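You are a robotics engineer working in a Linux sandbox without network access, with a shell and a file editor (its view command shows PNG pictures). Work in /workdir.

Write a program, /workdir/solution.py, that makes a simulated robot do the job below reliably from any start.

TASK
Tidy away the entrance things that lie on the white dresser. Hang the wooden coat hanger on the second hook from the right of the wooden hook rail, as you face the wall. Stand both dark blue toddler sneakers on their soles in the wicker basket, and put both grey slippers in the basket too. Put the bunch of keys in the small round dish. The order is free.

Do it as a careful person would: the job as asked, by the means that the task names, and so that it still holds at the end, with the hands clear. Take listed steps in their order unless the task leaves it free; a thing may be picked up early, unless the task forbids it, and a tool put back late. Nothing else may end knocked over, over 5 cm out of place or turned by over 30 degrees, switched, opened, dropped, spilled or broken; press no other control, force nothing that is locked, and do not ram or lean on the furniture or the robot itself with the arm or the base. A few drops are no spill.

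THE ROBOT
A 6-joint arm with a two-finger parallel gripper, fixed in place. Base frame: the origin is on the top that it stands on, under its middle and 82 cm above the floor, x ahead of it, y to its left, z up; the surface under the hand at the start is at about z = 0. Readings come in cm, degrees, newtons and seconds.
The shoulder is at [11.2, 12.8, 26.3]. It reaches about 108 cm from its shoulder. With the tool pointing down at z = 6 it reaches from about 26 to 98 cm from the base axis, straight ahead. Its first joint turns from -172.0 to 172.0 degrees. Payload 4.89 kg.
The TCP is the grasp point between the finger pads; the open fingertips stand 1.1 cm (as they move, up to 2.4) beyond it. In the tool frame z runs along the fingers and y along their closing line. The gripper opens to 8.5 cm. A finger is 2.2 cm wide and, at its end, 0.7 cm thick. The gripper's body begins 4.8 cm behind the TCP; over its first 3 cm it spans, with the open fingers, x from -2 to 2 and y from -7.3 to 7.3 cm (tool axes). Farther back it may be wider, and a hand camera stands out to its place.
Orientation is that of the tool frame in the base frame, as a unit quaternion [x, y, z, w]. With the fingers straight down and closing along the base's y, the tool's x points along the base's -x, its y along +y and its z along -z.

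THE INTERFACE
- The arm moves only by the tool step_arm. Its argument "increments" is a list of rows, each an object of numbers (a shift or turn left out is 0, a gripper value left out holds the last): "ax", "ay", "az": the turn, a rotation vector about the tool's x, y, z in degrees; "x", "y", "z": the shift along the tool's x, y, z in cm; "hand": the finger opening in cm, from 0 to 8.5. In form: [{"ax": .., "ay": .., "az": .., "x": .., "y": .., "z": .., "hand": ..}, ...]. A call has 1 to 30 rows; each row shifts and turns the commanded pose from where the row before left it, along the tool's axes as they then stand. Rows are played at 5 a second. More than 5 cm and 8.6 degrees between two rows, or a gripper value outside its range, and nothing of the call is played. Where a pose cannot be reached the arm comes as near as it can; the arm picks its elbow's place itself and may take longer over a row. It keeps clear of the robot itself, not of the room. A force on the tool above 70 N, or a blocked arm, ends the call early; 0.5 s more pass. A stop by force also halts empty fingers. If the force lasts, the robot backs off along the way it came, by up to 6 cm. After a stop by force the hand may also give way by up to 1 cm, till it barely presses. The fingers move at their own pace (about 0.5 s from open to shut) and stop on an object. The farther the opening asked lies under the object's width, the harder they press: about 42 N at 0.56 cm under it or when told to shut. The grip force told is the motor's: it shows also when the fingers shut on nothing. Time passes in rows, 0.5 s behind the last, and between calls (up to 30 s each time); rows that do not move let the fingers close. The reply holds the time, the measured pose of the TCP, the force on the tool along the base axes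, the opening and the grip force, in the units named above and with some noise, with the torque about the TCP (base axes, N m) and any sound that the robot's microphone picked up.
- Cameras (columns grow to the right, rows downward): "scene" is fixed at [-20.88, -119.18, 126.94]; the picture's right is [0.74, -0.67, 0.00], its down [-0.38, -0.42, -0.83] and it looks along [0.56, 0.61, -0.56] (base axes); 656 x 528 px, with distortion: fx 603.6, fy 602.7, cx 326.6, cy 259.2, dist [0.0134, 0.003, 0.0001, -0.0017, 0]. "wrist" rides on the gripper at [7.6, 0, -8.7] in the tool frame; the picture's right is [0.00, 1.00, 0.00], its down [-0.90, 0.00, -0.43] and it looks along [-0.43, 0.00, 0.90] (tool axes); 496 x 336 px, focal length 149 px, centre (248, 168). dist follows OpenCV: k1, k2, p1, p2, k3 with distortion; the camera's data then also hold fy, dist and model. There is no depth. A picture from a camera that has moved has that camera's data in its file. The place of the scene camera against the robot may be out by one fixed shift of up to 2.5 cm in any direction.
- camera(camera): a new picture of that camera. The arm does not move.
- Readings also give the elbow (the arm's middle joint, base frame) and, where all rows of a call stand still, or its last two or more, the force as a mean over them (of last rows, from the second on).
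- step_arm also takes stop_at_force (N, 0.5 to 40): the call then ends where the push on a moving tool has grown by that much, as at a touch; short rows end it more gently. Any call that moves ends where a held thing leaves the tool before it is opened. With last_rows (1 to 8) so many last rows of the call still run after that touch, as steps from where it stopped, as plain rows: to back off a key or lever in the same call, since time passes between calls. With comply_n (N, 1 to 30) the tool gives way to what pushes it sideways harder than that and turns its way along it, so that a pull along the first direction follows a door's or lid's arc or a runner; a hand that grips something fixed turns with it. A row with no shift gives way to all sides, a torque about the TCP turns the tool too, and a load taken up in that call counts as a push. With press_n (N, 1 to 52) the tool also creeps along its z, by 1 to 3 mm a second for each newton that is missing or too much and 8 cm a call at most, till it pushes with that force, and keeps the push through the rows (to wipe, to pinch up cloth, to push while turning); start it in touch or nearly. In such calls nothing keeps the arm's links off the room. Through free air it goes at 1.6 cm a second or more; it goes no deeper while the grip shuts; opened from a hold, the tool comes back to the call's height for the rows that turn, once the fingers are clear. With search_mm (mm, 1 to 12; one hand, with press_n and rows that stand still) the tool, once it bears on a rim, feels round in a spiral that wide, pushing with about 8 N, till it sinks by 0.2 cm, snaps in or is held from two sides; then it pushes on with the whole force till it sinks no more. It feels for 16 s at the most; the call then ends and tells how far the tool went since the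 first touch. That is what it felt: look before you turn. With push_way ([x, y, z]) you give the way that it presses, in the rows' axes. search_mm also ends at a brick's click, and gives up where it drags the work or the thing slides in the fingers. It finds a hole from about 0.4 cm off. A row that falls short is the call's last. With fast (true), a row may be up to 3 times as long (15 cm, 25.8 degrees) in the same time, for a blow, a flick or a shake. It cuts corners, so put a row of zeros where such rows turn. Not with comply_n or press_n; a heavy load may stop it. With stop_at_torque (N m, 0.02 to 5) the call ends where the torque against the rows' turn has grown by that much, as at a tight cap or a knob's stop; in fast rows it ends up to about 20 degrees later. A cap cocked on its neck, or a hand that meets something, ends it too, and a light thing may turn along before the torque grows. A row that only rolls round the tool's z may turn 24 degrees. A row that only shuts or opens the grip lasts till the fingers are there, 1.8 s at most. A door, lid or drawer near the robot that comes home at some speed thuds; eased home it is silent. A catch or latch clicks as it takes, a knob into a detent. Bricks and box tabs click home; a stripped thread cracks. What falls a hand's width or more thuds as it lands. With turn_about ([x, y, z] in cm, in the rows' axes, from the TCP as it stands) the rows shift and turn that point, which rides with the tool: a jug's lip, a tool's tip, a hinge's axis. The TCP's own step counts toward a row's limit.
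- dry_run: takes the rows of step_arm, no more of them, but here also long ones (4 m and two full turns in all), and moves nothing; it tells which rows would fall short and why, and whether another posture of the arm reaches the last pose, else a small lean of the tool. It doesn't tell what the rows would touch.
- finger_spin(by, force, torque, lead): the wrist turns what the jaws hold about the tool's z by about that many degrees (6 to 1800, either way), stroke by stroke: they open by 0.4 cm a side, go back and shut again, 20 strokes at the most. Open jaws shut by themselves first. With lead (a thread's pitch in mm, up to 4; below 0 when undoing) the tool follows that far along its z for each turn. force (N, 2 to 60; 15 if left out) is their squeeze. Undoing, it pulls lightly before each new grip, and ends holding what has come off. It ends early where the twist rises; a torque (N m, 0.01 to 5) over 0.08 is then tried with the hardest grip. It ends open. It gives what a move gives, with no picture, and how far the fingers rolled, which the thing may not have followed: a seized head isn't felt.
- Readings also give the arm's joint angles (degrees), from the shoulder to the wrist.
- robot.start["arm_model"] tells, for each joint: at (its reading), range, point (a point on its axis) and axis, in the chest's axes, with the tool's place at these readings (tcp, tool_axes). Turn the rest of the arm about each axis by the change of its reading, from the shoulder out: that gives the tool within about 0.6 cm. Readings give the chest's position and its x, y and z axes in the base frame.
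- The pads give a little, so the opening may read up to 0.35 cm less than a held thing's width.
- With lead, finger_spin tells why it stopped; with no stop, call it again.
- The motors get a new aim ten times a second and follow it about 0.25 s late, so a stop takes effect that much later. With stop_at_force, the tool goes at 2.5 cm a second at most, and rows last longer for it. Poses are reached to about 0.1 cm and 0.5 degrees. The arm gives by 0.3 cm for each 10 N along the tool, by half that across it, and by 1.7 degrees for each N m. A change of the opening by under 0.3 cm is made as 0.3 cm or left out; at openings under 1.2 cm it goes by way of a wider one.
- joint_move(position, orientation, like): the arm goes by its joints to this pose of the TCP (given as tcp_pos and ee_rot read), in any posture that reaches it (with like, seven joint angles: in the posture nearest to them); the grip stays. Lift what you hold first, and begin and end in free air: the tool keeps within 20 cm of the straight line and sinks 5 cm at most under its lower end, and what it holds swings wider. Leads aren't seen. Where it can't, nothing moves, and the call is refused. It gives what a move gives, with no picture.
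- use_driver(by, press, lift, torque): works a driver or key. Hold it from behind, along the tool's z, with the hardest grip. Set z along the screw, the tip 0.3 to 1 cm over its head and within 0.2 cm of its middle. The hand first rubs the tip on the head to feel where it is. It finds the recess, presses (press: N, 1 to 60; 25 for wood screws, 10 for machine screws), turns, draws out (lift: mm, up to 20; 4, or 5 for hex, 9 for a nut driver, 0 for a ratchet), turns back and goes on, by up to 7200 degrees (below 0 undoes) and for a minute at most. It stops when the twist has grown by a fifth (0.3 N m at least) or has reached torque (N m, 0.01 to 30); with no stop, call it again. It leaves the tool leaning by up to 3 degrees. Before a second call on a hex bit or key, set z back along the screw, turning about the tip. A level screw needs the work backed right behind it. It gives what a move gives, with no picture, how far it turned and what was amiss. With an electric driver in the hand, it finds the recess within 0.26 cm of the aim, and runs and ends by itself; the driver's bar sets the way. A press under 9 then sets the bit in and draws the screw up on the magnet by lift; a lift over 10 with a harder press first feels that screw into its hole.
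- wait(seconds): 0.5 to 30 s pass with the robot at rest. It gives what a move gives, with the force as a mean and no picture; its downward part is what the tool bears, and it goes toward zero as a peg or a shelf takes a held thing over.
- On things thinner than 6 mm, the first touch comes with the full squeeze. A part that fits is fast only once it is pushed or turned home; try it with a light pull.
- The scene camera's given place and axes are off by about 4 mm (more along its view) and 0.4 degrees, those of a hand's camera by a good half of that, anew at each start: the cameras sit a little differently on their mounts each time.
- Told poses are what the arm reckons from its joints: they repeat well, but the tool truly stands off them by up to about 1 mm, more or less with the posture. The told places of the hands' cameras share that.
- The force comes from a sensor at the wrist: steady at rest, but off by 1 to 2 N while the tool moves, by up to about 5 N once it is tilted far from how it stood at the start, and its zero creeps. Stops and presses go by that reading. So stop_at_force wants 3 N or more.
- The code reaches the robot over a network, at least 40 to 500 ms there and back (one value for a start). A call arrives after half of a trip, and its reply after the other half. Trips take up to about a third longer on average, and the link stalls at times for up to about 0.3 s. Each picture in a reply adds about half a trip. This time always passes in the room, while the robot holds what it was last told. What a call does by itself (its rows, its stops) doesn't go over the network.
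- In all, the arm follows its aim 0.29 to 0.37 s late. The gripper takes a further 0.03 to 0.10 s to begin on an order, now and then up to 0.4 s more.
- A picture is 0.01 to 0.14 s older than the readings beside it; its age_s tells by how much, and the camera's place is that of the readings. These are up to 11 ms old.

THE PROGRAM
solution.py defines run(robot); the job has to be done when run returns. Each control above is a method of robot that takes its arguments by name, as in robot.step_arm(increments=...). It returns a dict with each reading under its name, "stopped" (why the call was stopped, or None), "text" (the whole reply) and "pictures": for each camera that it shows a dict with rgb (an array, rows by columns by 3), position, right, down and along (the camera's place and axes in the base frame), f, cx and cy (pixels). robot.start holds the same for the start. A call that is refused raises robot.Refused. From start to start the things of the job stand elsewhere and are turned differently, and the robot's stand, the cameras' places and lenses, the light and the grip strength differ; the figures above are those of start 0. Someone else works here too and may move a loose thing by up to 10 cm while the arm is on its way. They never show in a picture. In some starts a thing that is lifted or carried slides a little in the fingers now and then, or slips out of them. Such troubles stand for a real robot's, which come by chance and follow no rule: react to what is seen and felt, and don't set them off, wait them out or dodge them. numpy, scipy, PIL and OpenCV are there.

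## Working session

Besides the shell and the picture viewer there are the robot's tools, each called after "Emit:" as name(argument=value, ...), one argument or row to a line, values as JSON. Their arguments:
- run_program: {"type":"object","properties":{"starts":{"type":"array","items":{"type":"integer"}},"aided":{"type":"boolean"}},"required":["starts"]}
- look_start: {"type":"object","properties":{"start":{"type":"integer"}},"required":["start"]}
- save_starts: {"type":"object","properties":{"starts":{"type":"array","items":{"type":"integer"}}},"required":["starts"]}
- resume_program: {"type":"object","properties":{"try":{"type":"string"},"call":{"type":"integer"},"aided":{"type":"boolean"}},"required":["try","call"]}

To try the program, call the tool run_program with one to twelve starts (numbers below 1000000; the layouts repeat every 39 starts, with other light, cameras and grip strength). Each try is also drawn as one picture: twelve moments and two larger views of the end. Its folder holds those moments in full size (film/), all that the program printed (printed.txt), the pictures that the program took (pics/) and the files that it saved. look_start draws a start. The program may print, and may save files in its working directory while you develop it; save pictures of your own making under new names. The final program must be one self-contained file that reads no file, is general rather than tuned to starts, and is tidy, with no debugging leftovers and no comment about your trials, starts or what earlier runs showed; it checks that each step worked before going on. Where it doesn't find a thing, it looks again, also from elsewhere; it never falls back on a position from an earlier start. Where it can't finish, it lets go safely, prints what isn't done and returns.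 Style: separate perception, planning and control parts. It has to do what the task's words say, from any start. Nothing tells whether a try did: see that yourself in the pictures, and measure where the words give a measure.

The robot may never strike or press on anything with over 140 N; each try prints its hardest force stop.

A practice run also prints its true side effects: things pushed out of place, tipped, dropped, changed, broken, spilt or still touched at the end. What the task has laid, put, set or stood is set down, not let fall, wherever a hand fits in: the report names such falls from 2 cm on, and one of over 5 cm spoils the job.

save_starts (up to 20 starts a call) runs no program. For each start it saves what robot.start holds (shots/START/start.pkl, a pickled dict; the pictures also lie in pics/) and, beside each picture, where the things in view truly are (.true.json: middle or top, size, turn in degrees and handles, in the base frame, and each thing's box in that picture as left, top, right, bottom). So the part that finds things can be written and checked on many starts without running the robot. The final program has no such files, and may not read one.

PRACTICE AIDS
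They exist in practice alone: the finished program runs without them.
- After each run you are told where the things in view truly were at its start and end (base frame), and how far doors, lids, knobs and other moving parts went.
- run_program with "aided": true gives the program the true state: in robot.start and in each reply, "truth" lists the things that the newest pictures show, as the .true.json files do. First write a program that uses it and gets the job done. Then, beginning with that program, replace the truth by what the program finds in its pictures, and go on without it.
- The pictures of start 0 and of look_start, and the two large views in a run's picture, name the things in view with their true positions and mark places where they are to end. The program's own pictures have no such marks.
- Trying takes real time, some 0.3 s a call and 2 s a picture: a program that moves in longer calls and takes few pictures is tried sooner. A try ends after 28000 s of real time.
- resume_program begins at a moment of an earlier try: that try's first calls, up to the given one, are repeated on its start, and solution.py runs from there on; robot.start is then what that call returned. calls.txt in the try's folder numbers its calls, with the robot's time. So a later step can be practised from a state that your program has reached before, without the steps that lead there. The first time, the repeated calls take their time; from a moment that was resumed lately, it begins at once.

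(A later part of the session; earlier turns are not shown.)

View /workdir/runs/037_start232/film.png

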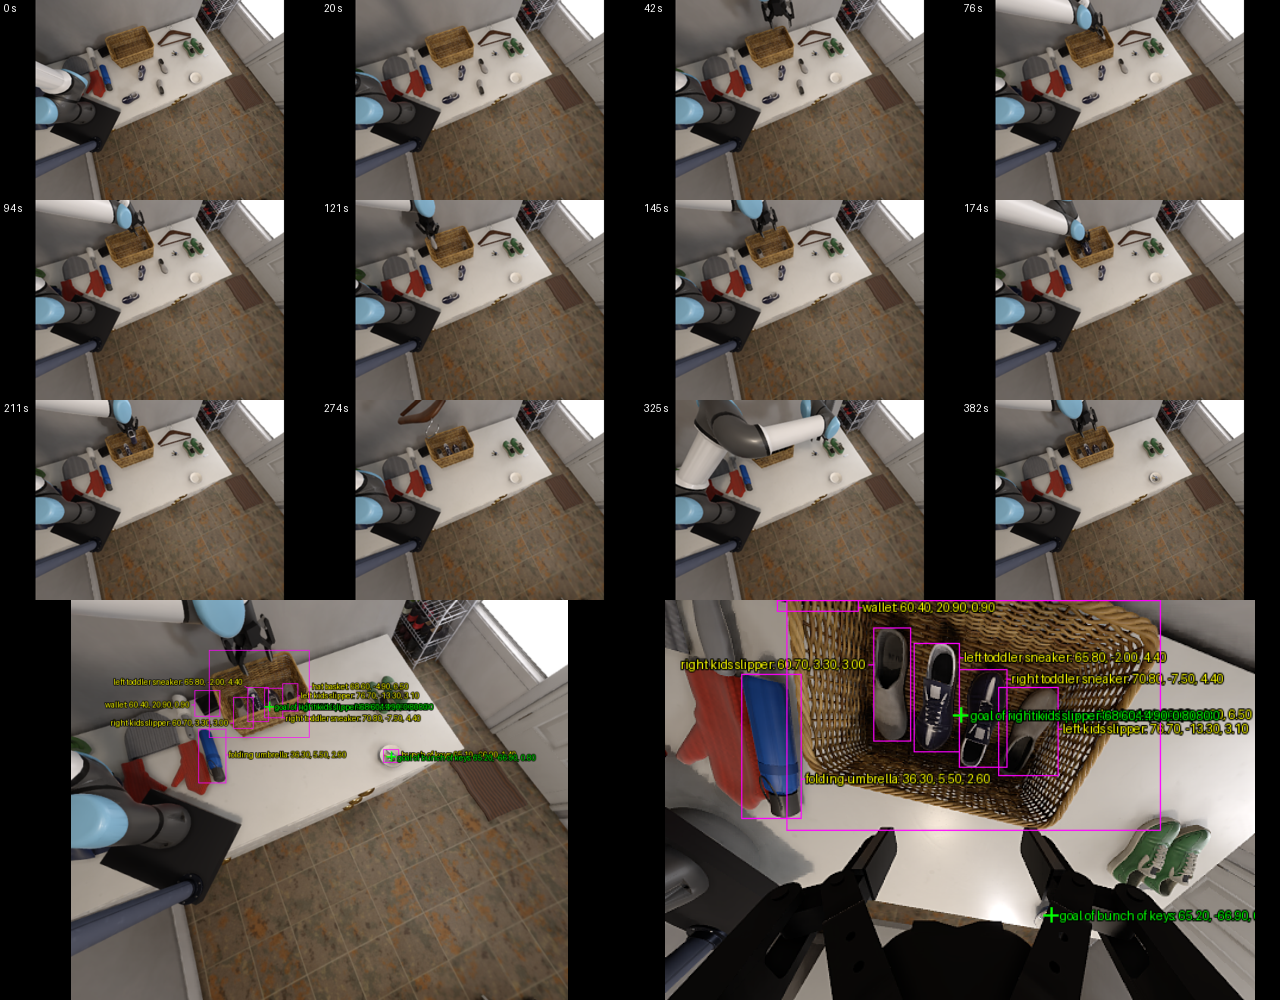

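```bash
cd /workdir; cat runs/037_start232/printed.txt; ls runs/037_start232/pics | grep png | tr '\n' ' '; cat dev/common.py
```

```text
Everything is tidied away.
000_scene.png 000_wrist.png 002_wrist.png 005_wrist.png 008_wrist.png 011_wrist.png 014_wrist.png 016_wrist.png 019_wrist.png 021_wrist.png 024_wrist.png 026_wrist.png 029_wrist.png 031_wrist.png 034_wrist.png 038_wrist.png 040_wrist.png 049_wrist.png 053_wrist.png 056_wrist.png 058_wrist.png 061_wrist.png 064_wrist.png 067_wrist.png 075_wrist.png 079_wrist.png 081_wrist.png 084_wrist.png 086_wrist.png 090_wrist.png 092_wrist.png 101_wrist.png 103_wrist.png 105_wrist.png 108_wrist.png 111_wrist.png 113_wrist.png 122_wrist.png 124_wrist.png 126_wrist.png 129_wrist.png 132_wrist.png 134_wrist.png 137_wrist.png 139_wrist.png 143_wrist.png 160_wrist.png 162_wrist.png 165_wrist.png 167_wrist.png 169_wrist.png 179_wrist.png 185_wrist.png 187_wrist.png 190_wrist.png 192_wrist.png 194_wrist.png 196_wrist.png 198_wrist.png import pickle, json, numpy as np, cv2
def load(s):
    d=pickle.load(open(f'/workdir/shots/{s}/start.pkl','rb'))
    t=json.load(open(f'/workdir/shots/{s}/pics/000_scene.true.json'))['things']
    return d,{x['name']:x for x in t}
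def save(name,rgb):
    cv2.imwrite(f'/workdir/out/{name}.png',np.ascontiguousarray(rgb[...,::-1]) if rgb.ndim==3 else rgb)
def grid(ims,n):
    h=max(i.shape[0] for i in ims); w=max(i.shape[1] for i in ims)
    rows=(len(ims)+n-1)//n
    G=np.zeros((rows*h,n*w,3),np.uint8)
    for k,i in enumerate(ims):
        if i.ndim==2: i=np.dstack([i]*3)
        G[k//n*h:k//n*h+i.shape[0],k%n*w:k%n*w+i.shape[1]]=i
    return G
def label(im,t):
    im=np.ascontiguousarray(im).copy()
    cv2.putText(im,str(t),(4,18),cv2.FONT_HERSHEY_SIMPLEX,0.6,(255,255,0),2); return im
def proj(c,P):
    P=np.asarray(P,float)-c['position']; z=P@c['along']; x=P@c['right']/z; y=P@c['down']/z
    if 'dist' in c:
        k1,k2,p1,p2,k3=c['dist']; r=x*x+y*y; g=1+k1*r+k2*r*r+k3*r**3
        x,y=x*g+2*p1*x*y+p2*(r+2*x*x),y*g+p1*(r+2*y*y)+2*p2*x*y
    return np.stack([c['cx']+c['f']*x,c['cy']+c.get('fy',c['f'])*y],-1),z
def ray(c,u,v):
    d=np.array(c['along'])+np.array(c['right'])*(u-c['cx'])/c['f']+np.array(c['down'])*(v-c['cy'])/c['f']; return d/np.linalg.norm(d)
def tri(obs):
    A=np.zeros((3,3)); b=np.zeros(3)
    for c,u,v in obs:
        d=ray(c,u,v); M=np.eye(3)-np.outer(d,d); A+=M; b+=M@c['position']
    p=np.linalg.solve(A,b); return p,[round(float(np.linalg.norm(np.cross(p-c['position'],ray(c,u,v)))),2) for c,u,v in obs]
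def ortho(c,o,a,b,ar,br,res,ticks=None):
    A,B=np.meshgrid(np.arange(ar[0],ar[1],res),np.arange(br[1],br[0],-res))
    uv,z=proj(c,o+A[...,None]*a+B[...,None]*b); uv[z<=0]=-99
    im=cv2.remap(c['rgb'],(uv[...,0]-.5).astype(np.float32),(uv[...,1]-.5).astype(np.float32),cv2.INTER_CUBIC)
    if ticks:
        ov=im.copy()
        for t in np.arange(np.ceil(ar[0]/ticks)*ticks,ar[1],ticks):
            x=int(round((t-ar[0])/res)); cv2.line(ov,(x,0),(x,im.shape[0]),(0,255,255),1); cv2.putText(im,'%g'%t,(x+2,12),0,.4,(255,255,0),1)
        for t in np.arange(np.ceil(br[0]/ticks)*ticks,br[1],ticks):
            y=int(round((br[1]-t)/res)); cv2.line(ov,(0,y),(im.shape[1],y),(0,255,255),1); cv2.putText(im,'%g'%t,(2,y-2),0,.4,(255,255,0),1)
        im=cv2.addWeighted(im,.8,ov,.2,0)
    return im
import glob
def pics(run,cam='wrist'):
    out=[]
    for f in sorted(glob.glob(f'/workdir/runs/{run}/pics/*_{cam}.json')):
        c={k:(np.array(v) if isinstance(v,list) else v) for k,v in json.load(open(f)).items()}
        c['rgb']=cv2.imread(f[:-5]+'.png')[...,::-1].copy(); c['file']=f; out.append(c)
    return out
gam=lambda im,g=.6:(255*(im/255.)**g).astype(np.uint8)
def shots(run):
    S=pickle.load(open(f'/workdir/runs/{run}/shots.pkl','rb'))
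    for c in S:
        if c['rgb'].ndim!=3: c['rgb']=cv2.imdecode(c['rgb'],1)
        c['T']={x['name']:x for x in c['truth'] or []}
    import sol
    cam=lambda c: sol.Pose(c['position'],np.c_[c['right'],c['down'],c['along']])
    W=[c for c in S if c['cam']=='wrist']; rel=cam(W[0]).inverse()@tool(W[0])
    for c in W:
        if c['tcp'] is None:
            t=cam(c)@rel; c['tcp']=t.p; c['quat']=sol.Rotation.from_matrix(t.R).as_quat(); g=c['tag']
            c['width']=(7.2 if ('kids' in g or 'todd' in g) and g.split()[1] in('hover','low','down') else 4.2 if g.split()[1] in('shut','lift','over','set','done') else 8.5)
    return S
RUNS=['007_start0','007_start1','007_start3','008_start2','008_start7','008_start17','008_start19','008_start26','008_start34']
def tp(T,n):
    import sol
    x=T[n]; p=x.get('centre',x.get('top'))
    if n=='fourth hook rail hook': return sol.Pose.flat(p[0],p[1],x['yaw'])@sol.Pose((-13.93,5.5,0))
    return sol.Pose.flat(p[0],p[1],x['yaw'],x['foot_top_z'][0] if 'foot_top_z' in x else 0)
def tool(c):
    import sol
    return sol.Pose(c['tcp'],sol.Rotation.from_quat(c['quat']).as_matrix())
def view(c):
    import sol
    if 'V' not in c:
        t=tool(c); q=sol.joints_for(t,10)
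        c['V']=sol.View(c,sol.robot_balls(q,t,c['width']))
    return c['V']
def overlay(c,items,k=4,pad=14,box=None,g=.8):
    import sol
    V=view(c); pts=[]
    for kind,pose,col in items:
        for p in sol.probes_of(kind,V,pose):
            if p.outward is not None: pts+=[(uv,col) for uv in V.project(pose.world(p.points[p.weights>0]))]
    a=np.array([p for p,_ in pts])
    if box is None: lo=np.clip(a.min(0)-pad,0,(480,320)).astype(int); hi=np.clip(a.max(0)+pad,lo+10,(496,336)).astype(int)
    else: lo,hi=np.array(box[:2]),np.array(box[2:])
    if k>20: k=k/max(hi-lo)
    im=gam(c['rgb'],g).copy(); im[V.free==0,0]=np.maximum(im[V.free==0,0],70)
    im=cv2.resize(im[lo[1]:hi[1],lo[0]:hi[0]],None,fx=k,fy=k,interpolation=cv2.INTER_CUBIC)
    for p,col in pts: cv2.circle(im,tuple(((p+.5-lo)*k*16).astype(int).tolist()),22,col,-1,cv2.LINE_AA,4)
    return im
```

```bash
cd /workdir/dev; cat src/60_job.py
```

```text
# =============================================================================
# The job: look, plan, act and check, step by step
# =============================================================================

ROUNDS, TRIES = 4, 3                         # rounds over all things, tries for each in a round
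BUMPS = 4                                    # in all


class Unsafe(Exception):
    """It would not be safe to go on."""


@dataclass
class Load:
    """What the hand holds: its pose in the tool frame, and the grasp that would put it back."""
    thing: Thing
    hold: Pose
    grasp: Grasp
    free_opening: float

    def __post_init__(self):
        self.first_hold = self.hold

    @property
    def kind(self):
        return self.thing.sighting.kind

    @property
    def balls(self):
        return placed(self.kind.balls, self.hold)


class Tidier:
    """Does the job with an arm, in a scene."""

    def __init__(self, robot):
        self.arm, self.scene = Arm(robot), Scene()
        self.load = None
        self.way_out = []                    # the poses that lead the hand back into free air

    # ---- Moving ---------------------------------------------------------------

    @property
    def obstacles(self):
        return travel_obstacles(self.scene, self.load and self.load.thing)

    def check_load(self):
        if self.load and not self.arm.holds():
            thing, self.load = self.load.thing, None
            thing.expect_at(Pose((*self.arm.pose.p[:2], 0), thing.pose.R))
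            thing.handled = True
            raise Trouble(f"the {thing.name} slipped out of the fingers")

    def move(self, goal, **how):
        """Go to a pose in a straight line.  True on arrival."""
        arrived = self.arm.straight(goal, **how)
        self.check_load()
        return arrived

    def withdraw(self):
        """Take the way out, also past a stop as the fingers come off something."""
        while self.way_out:
            with suppress(OutOfReach):
                if not self.move(self.way_out[0]):
                    self.move(self.way_out[0])
            del self.way_out[0]

    def travel(self, goal, opening=None):
        """Go to a pose by a route through free air."""
        arm = self.arm
        self.withdraw()
        for _ in range(3):
            target = joints_for(goal, slack=3)
            route = None if target is None else plan_route(
                arm.joints, target, self.obstacles, max(arm.opening, opening or 0),
                self.load and self.load.balls)
            if route is None:
                raise OutOfReach("no clear route")
            arrived = arm.along(route, goal, opening=opening)
            self.check_load()
            if arrived:
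                return
        raise OutOfReach("the arm did not arrive")

    # ---- Looking --------------------------------------------------------------

    def view(self, picture=None, past_load=False):
        arm = self.arm
        balls = robot_balls(arm.joints, arm.pose, arm.opening)
        if past_load and self.load:
            balls = np.vstack([balls, placed(self.load.balls, arm.pose)])
        return View(picture or arm.picture(), balls)

    def look(self, target, toward, distance, wide=False):
        """A view of a target from about that distance, and direction in the wall's frame."""
        axes = self.scene.wall.R
        for further in (0, 6, 14):
            pose = plan_look(np.asarray(target, float), axes @ toward, distance + further,
                             self.obstacles, self.arm.joints, axes[:, 0] if wide else None)
            with suppress(OutOfReach):
                if pose is not None:
                    self.travel(pose, None if self.load else FULL_OPENING)
                    break
        return self.view(past_load=True)

    def look_into_basket(self):
        views = [self.look(self.scene.basket.pose.p, -UP, 44 if self.load else 35, wide=True)]
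        self.scene.follow_basket(views)
        return views

    def find_basket(self):
        """Look about from the start pose, which is high above everything."""
        home, views = self.arm.joints, [self.view(self.arm.robot.start["pictures"]["wrist"])]
        for swing in (0, 50, -50, 100, -100):
            for roll in (-70, 70):
                with suppress(OutOfReach):
                    self.travel(tool_at(np.clip(home + (swing, 0, 0, 0, 0, roll), *JOINT_RANGE.T)))
                    views.append(self.view())
            for basket in search(BASKET, views, around(SHOULDER, 110)):
                if basket.convincing():
                    if basket.pose.local(SHOULDER)[1] > 0:
                        basket.pose = basket.pose @ Pose(R=rot_z(180))
                    self.scene.basket.sighting = basket
                    return
        raise Trouble("the basket was not found")

    def find_wall(self):
        """Find the rail on the wall behind the basket, and measure the hook from close by."""
        scene = self.scene
        scene.wall = scene.basket.pose @ RAIL_FROM_BASKET
        for along in (0, -25, 25):
            views = [self.look(scene.wall.world((along, -2, 65)), (0, 1, -0.25), 38, wide=True)]
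            rail = find_rail(views, scene.wall @ Pose((along, 0, 0)))
            if rail.convincing():
                break
        else:
            raise Trouble("the hook rail was not found")
        scene.wall = rail.pose
        self.measure_hook(views, (-0.5 * np.sign(scene.hook.local(SHOULDER)[0]),))

    def measure_hook(self, views, slants):
        scene = self.scene
        views = views + [self.look(scene.hook.world((0, -4, 65)), (slant, 1, -0.1), 26, wide=True)
                         for slant in slants]
        scene.wall = measure_wall(views, scene.wall)

    def survey(self, shift=0.0):
        """Look all over the dresser."""
        spots = (-10, -58), (18, -60), (46, -58), (46, -28), (18, -28), (-10, -30)
        targets = self.scene.wall.world([(x + shift, y, 0) for x, y in spots])
        self.scene.take_stock([self.look(target, -UP, 42, wide=True) for target in targets])

    def find(self, thing):
        """Look for a thing: where it was, also from the sides, and then everywhere."""
        if thing.sighting:
            views = []
            for toward in (-UP, (0.4, 0.2, -1), (-0.4, 0.2, -1)):
                views.append(self.look((*thing.pose.p[:2], 0), toward, 32))
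                if self.scene.follow(thing, views, reach=26):
                    return
            if not thing.handled:
                self.scene.mirages.append(thing.sighting)
        thing.sighting = None
        for shift in (-8, 8):
            self.survey(shift)
            if thing.sighting:
                return
        raise Trouble(f"no sign of the {thing.name}")

    def see_load(self, view):
        """Measure how the load sits in the fingers."""
        load, tool = self.load, self.arm.pose
        if load.kind is HANGER:
            seen = see_held_hanger(view, tool, load.hold, load.first_hold)
        else:
            seen = see_held_shoe(load.kind.squashed(load.hold.R[1], self.arm.opening),
                                 view, tool, load.hold)
        if seen.convincing(0.8):
            load.hold = tool.inverse() @ seen.pose

    # ---- Picking up and letting go ----------------------------------------------

    def reach_for(self, thing, plan):
        """Bring the fingers close to a thing, following it if it is moved.  Gives the grasp."""
        def stayed():
            return np.less(planned_at.gap(thing.pose), (1.0, 8)).all()

        hidden = False                       # seen in its place, though not from over the grasp
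        for _ in range(5):
            planned_at, grasp = thing.pose, plan(thing.sighting, near_obstacles(self.scene, thing))
            if grasp is None:
                raise Trouble(f"no way to take the {thing.name}")
            self.travel(grasp.hover, max(grasp.opening, 6.0))    # shut fingers block the view
            found = self.scene.follow(thing, [self.view()])
            if (found or hidden) and stayed():
                self.way_out = [grasp.hover]
                near = grasp.carried(thing.pose @ planned_at.inverse()).near
                self.move(near, opening=grasp.opening)
                if self.scene.confirm(thing, self.view()):
                    self.way_out = [self.arm.aim, grasp.hover]
                    return grasp.carried(thing.pose @ planned_at.inverse())
                self.withdraw()
                found = self.scene.follow(thing, [self.view()])
            if not found:
                self.find(thing)
                hidden = stayed()
        raise Trouble(f"the {thing.name} did not stay in place")

    def pick(self, thing, plan):
        """Take a thing between the fingers and lift it."""
        grasp = self.reach_for(thing, plan)
        self.move(grasp.tool, step=1.0, touch=5)
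        if self.arm.pose.gap(grasp.tool)[0] > 0.7 or not self.scene.confirm(thing, self.view()):
            raise Trouble(f"the fingers did not get round the {thing.name}")
        self.arm.fingers(0.0)
        hooked = thing is self.scene.hanger and thing.sighting.middle[2] > 3     # over a rim, maybe
        self.lift(thing, grasp, max(self.arm.opening + 1.1, 5.4), CARRYING_HEIGHT + 9 * hooked)
        for _ in range(3):                   # it may hang lower than it was taken
            self.see_load(self.view())
            rise = plan_rise(self.arm.aim, self.load.balls)
            if rise is None:
                return
            self.move(rise)

    def lift(self, thing, grasp, free_opening, height):
        tool = self.arm.pose
        if not self.arm.holds():
            self.arm.fingers(grasp.opening)
            raise Trouble(f"the fingers missed the {thing.name}")
        hold = tool.inverse() @ thing.pose
        if thing in self.scene.shoes and thing.pose.tilt < 20:
            hold.p[1] -= hold.world(3 * UP)[1]                   # the fingers have centred it
        self.load = Load(thing, hold, grasp, min(free_opening, FULL_OPENING))
        rise = tool.moved((height - thing.sighting.floor) * UP)
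        obstacles = near_obstacles(self.scene, thing)
        if obstacles.clearance_along(rise.line_to(tool), self.arm.opening) > -0.3:
            self.way_out = [rise]
        else:
            self.way_out = [tool.moved(UP), grasp.near.moved(UP), grasp.hover]
        self.withdraw()
        thing.expect_at(self.arm.pose @ hold)

    def set_down(self, drop, below, firmly):
        """Lower the load till it touches, let go and draw the hand back.

        If it touches early, it is pushed on firmly, which levels it if it hangs askew.
        """
        def short():
            return self.arm.pose.p[2] - drop.tool.p[2]

        self.way_out = [drop.hover]
        self.move(drop.tool.moved(-below * UP), step=0.6, touch=6)
        if 1.0 < short() < 6:
            self.move(drop.tool, step=0.5, touch=firmly)
        if short() > 4.2:
            raise Trouble(f"something is in the way of the {self.load.thing.name}")
        load = self.load
        self.let_go()
        if load.kind.soft_width:
            self.shake_off(load)
        self.withdraw()

    def shake_off(self, load, rise=4.5):
        """A soft thing may cling to a pad; a new grip that opens slowly frees it."""
        low = self.arm.aim
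        if len(self.way_out) > 1:                                # the hand leaves sideways
            return
        for _ in range(3):
            self.move(low.moved(rise * UP))
            if not came_along(load.thing.sighting, self.view(), rise):
                return
            self.move(low.moved(-0.5 * UP), step=0.6, touch=6)
            for opening in (1.0, 3.2, 3.6, 4.0, 4.4, load.free_opening):
                self.arm.fingers(opening)

    def let_go(self):
        load, self.load = self.load, None
        load.thing.expect_at(self.arm.pose @ load.hold)
        load.thing.handled = True
        self.arm.release(load.free_opening)
        if abs(self.arm.pose.R[2, 1]) > sin(40):                 # a finger is under the thing
            self.way_out.insert(0, self.arm.pose.back(6))

    def put_back(self):
        """Lay the load down where it was taken, or on the place chosen for that."""
        grasp = self.load.grasp
        if apart(self.arm.aim.p, grasp.tool.p) > 6:
            self.travel(plan_rise(grasp.hover, self.load.balls) or grasp.hover)
        self.way_out = [grasp.near, grasp.hover]
        if self.move(grasp.near, touch=7):
            self.move(grasp.tool.moved(-0.3 * UP), step=0.6, touch=6)
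        self.let_go()

    def put_down(self):
        """Lay the load down right under the hand."""
        self.way_out = [self.arm.aim]
        self.move(Pose((*self.arm.aim.p[:2], 2), self.arm.aim.R), touch=7)
        self.let_go()

    # ---- The shoes ----------------------------------------------------------------

    def stow_shoe(self, shoe):
        scene = self.scene
        self.pick(shoe, plan_shoe_grasp)

        def plan():
            return plan_shoe_in_basket(self.load, self.arm.pose, scene.basket.pose,
                                       near_obstacles(scene, shoe))

        drop = plan()
        for turn in range(4):
            if drop is None:
                break
            self.travel(drop.hover)
            picture = self.arm.picture()
            self.see_load(self.view(picture))
            if turn == 0 and not scene.confirm_basket(self.view(picture, past_load=True)):
                self.look_into_basket()
            drop = plan()
            if drop and np.less(drop.hover.gap(self.arm.pose), (2.5, 15)).all():
                self.move(drop.hover)
                self.set_down(drop, below=1.8, firmly=10)
                return
        self.stand_aside()

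    def stand_aside(self):
        """Stand the held shoe on a free part of the dresser, to take it anew."""
        thing = self.load.thing
        drop = plan_shoe_aside(self.load, self.arm.pose, self.scene.wall,
                               near_obstacles(self.scene, thing))
        if drop is None:
            raise Trouble(f"no place for the {thing.name}")
        self.travel(drop.hover)
        self.set_down(drop, below=1.8, firmly=10)

    def check_shoe(self, shoe):
        scene, views = self.scene, self.look_into_basket()
        if not (shoe.sighting and scene.in_basket(shoe.sighting)
                and scene.follow(shoe, views, reach=8) and scene.is_stowed(shoe)):
            for other in scene.shoes:        # they may have been pushed about
                if other is not shoe and other.sighting and scene.in_basket(other.sighting):
                    scene.follow(other, views, reach=8)
            self.find(shoe)
        return scene.is_stowed(shoe)

    # ---- The hanger -----------------------------------------------------------------

    def hang_hanger(self, hanger):
        if hanger.handled:                   # a try has failed, so make sure of the hook
            self.measure_hook([], (-0.6, 0, 0.6))
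        hook, at_wall = self.scene.hook, Obstacles(wall_boxes(self.scene.wall, with_fittings=False))
        self.pick(hanger, partial(plan_hanger_grasp, hook=hook, at_wall=at_wall))
        load, taken = self.load, self.load.grasp
        load.free_opening = HANGER_OPENING
        load.grasp = plan_hanger_aside(load.first_hold, self.scene.wall,
                                       near_obstacles(self.scene, hanger)) or taken
        if taken.makeshift:
            return self.put_back()
        if load.first_hold.gap(load.hold)[1] > 25 and not hanger.handled:
            raise Trouble("the hanger has sagged in the fingers")
        if not any(self.thread_hanger(hook, at_wall) for _ in range(TRIES)):
            raise Trouble("the hanger's loop did not come to rest on the hook")
        self.way_out = [self.arm.pose.back(4), self.arm.pose.back(12)]
        self.let_go()
        self.withdraw()

    def thread_hanger(self, hook, at_wall):
        """Lead the hanger's loop over the hook and lower it.  True if the hook bears it."""
        def plan():
            found = plan_threading(hook, self.load.hold, at_wall)
            if found is None:
                raise Trouble("the hanger sits too crookedly in the fingers")
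            return found

        path = plan()
        for stage in (0, 1, 1, 1):           # till two looks agree on how it sits in the fingers
            self.travel(path[stage])
            self.see_load(self.view())
            path = plan()
            if np.less(path[1].gap(self.arm.pose), (2.5, 10)).all():
                break
        path = path[1:]
        for index, pose in enumerate([*path, path[-1].moved(-1.8 * UP)]):
            how = {"step": 1.0} if index < 2 else {"step": 0.4, "touch": 4}
            if not self.move(pose, **how):
                return self.arm.pose.gap(path[-1])[0] < 1.9
            self.way_out.insert(0, pose)
        return False

    def check_hanger(self, hanger):
        hook = self.scene.hook
        for slant in (0, 0.5, -0.5) if hanger.handled else ():
            view = self.look(hook.world((0, -4, 58)), (slant, 1, -0.15), 30, wide=True)
            hanging = find_hanging([view], hook)
            if hanging:
                hanger.sighting = hanging
                return True
        places = [thing.pose.p for thing in (hanger, self.scene.basket) if thing.sighting]
        if not (hanger.handled and any(self.find_fallen_hanger(hanger, p) for p in places)):
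            self.find(hanger)
        return False

    def find_fallen_hanger(self, hanger, near):
        """It may stand or lean on something, so look from high up and from several sides."""
        scene = self.scene
        x, y, _ = scene.wall.local(near)
        place = Pose(scene.wall.world((x, min(y, -16), 0)))
        hanger.sighting = Sighting(HANGER, place, 0.0, 0.0)
        scene.keep_out = [Box(place, (-28, -28, 0), (28, 28, 33))]
        away = np.sign(x - scene.wall.local(SHOULDER)[0])
        views = [self.look(place.world(10 * UP), (away * across, ahead, -1), 46, wide=True)
                 for across, ahead in ((0, 0.1), (1.1, 0.1), (0.9, 1.1), (-0.3, 0.9))]
        scene.keep_out = []
        scene.follow_basket(views)
        if not scene.follow(hanger, views, reach=36):
            hanger.sighting = None
        return hanger.sighting is not None

    # ---- The keys -------------------------------------------------------------------

    def put_keys_in_dish(self, keys):
        dish = self.scene.dish
        self.find(dish)
        self.pick_keys(keys)
        self.carry_keys(stop_short=9)
        self.scene.follow(dish, [self.view(past_load=True)])
        self.set_down(self.carry_keys(), below=0, firmly=4)

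    def carry_keys(self, stop_short=0.0):
        """Carry the keys toward the dish.  Gives their drop."""
        scene, load = self.scene, self.load
        obstacles = near_obstacles(scene, scene.keys, scene.dish)
        drop = plan_keys_drop(scene.dish.pose, load, self.arm.joints, obstacles)
        if drop is None:
            raise Trouble("no way to the dish")
        path = plan_keys_carry(load, self.arm.aim, drop, obstacles)
        if path is None:
            self.way_out = [Pose((*self.arm.aim.p[:2], drop.hover.p[2]), self.arm.aim.R)]
            self.travel(drop.hover)
        else:
            ahead = [pose for pose in path[1:] if apart(pose.p, drop.tool.p) >= stop_short]
            self.arm.through([path[0], *ahead])
            self.check_load()
        return drop

    def pick_keys(self, keys):
        """Draw the keys into reach if need be, pinch them and lift them."""
        for _ in range(5):
            grasp = self.reach_for(keys, partial(plan_keys_grasp, wall=self.scene.wall))
            self.move(grasp.tool.moved(1.5 * UP), step=1.0, touch=5)
            if not self.scene.confirm(keys, self.view()):
                self.find(keys)
            elif grasp.slide is not None:
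                self.slide_keys(keys, grasp)
            else:
                self.arm.pinch_flat(grasp.tool)
                self.lift(keys, grasp, self.arm.opening + 0.9, DISH_HEIGHT)
                return
        raise Trouble("the keys could not be brought into reach")

    def slide_keys(self, keys, grasp):
        self.move(grasp.tool.moved(-0.8 * UP), step=0.5, touch=4)
        pressed = self.arm.pose.moved(-0.25 * UP)
        self.move(pressed)
        self.move(pressed.moved(grasp.slide), step=1.0)
        self.way_out = [self.arm.pose.moved(2 * UP), grasp.hover.moved(grasp.slide)]
        self.withdraw()
        keys.expect_at(keys.pose.moved(grasp.slide))
        if not self.scene.follow(keys, [self.view()], reach=np.linalg.norm(grasp.slide) + 6):
            self.find(keys)

    def check_keys(self, keys):
        scene = self.scene
        if keys.handled and scene.dish.sighting:
            for toward in (-UP, (-0.4, 0.2, -1)):
                views = [self.look(scene.dish.pose.p, toward, 20)]
                scene.follow(scene.dish, views)
                if scene.keys_are_in_dish(views):
                    return True
        self.find(keys)
        return False

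    # ---- The whole ------------------------------------------------------------------

    @contextmanager
    def recovering(self):
        """After trouble, go on with the hand empty and in free air."""
        try:
            yield
        except Trouble as trouble:
            print(f"Trouble: {trouble}.")
            self.recover()

    def recover(self):
        for unload in (self.put_back, self.put_back, self.put_down):
            with suppress(Trouble):
                self.check_load()
                if self.load:
                    unload()
        with suppress(Trouble):
            self.withdraw()
        if self.load or self.arm.bumps >= BUMPS:
            raise Unsafe
        self.arm.rest(1.0)

    def work_on(self, thing, step, check):
        """Do a step and check it, a few times if need be, as long as the thing is found."""
        for _ in range(TRIES):
            if thing.sighting:
                with self.recovering():
                    step(thing)
            if self.inspect(thing, check) or thing.sighting is None:
                return

    def inspect(self, thing, check):
        thing.done = False
        with self.recovering():
            thing.done = check(thing)
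        return thing.done

    def tidy(self):
        scene = self.scene
        chores = [*[(shoe, self.stow_shoe, self.check_shoe) for shoe in scene.shoes],
                  (scene.hanger, self.hang_hanger, self.check_hanger),
                  (scene.keys, self.put_keys_in_dish, self.check_keys)]
        self.find_basket()
        self.find_wall()
        self.survey()
        for _ in range(ROUNDS):
            scene.mirages.clear()
            for thing, step, check in chores:
                if not thing.done:
                    self.work_on(thing, step, check)
            if all(self.inspect(thing, check) for thing, _, check in reversed(chores)):
                return


def run(robot):
    tidier = Tidier(robot)
    with suppress(Unsafe), tidier.recovering():
        tidier.tidy()
    scene = tidier.scene
    left = [thing.name for thing in scene.loose if not thing.done and thing is not scene.dish]
    print("Not done: " + ", ".join(left) + "." if left else "Everything is tidied away.")
```

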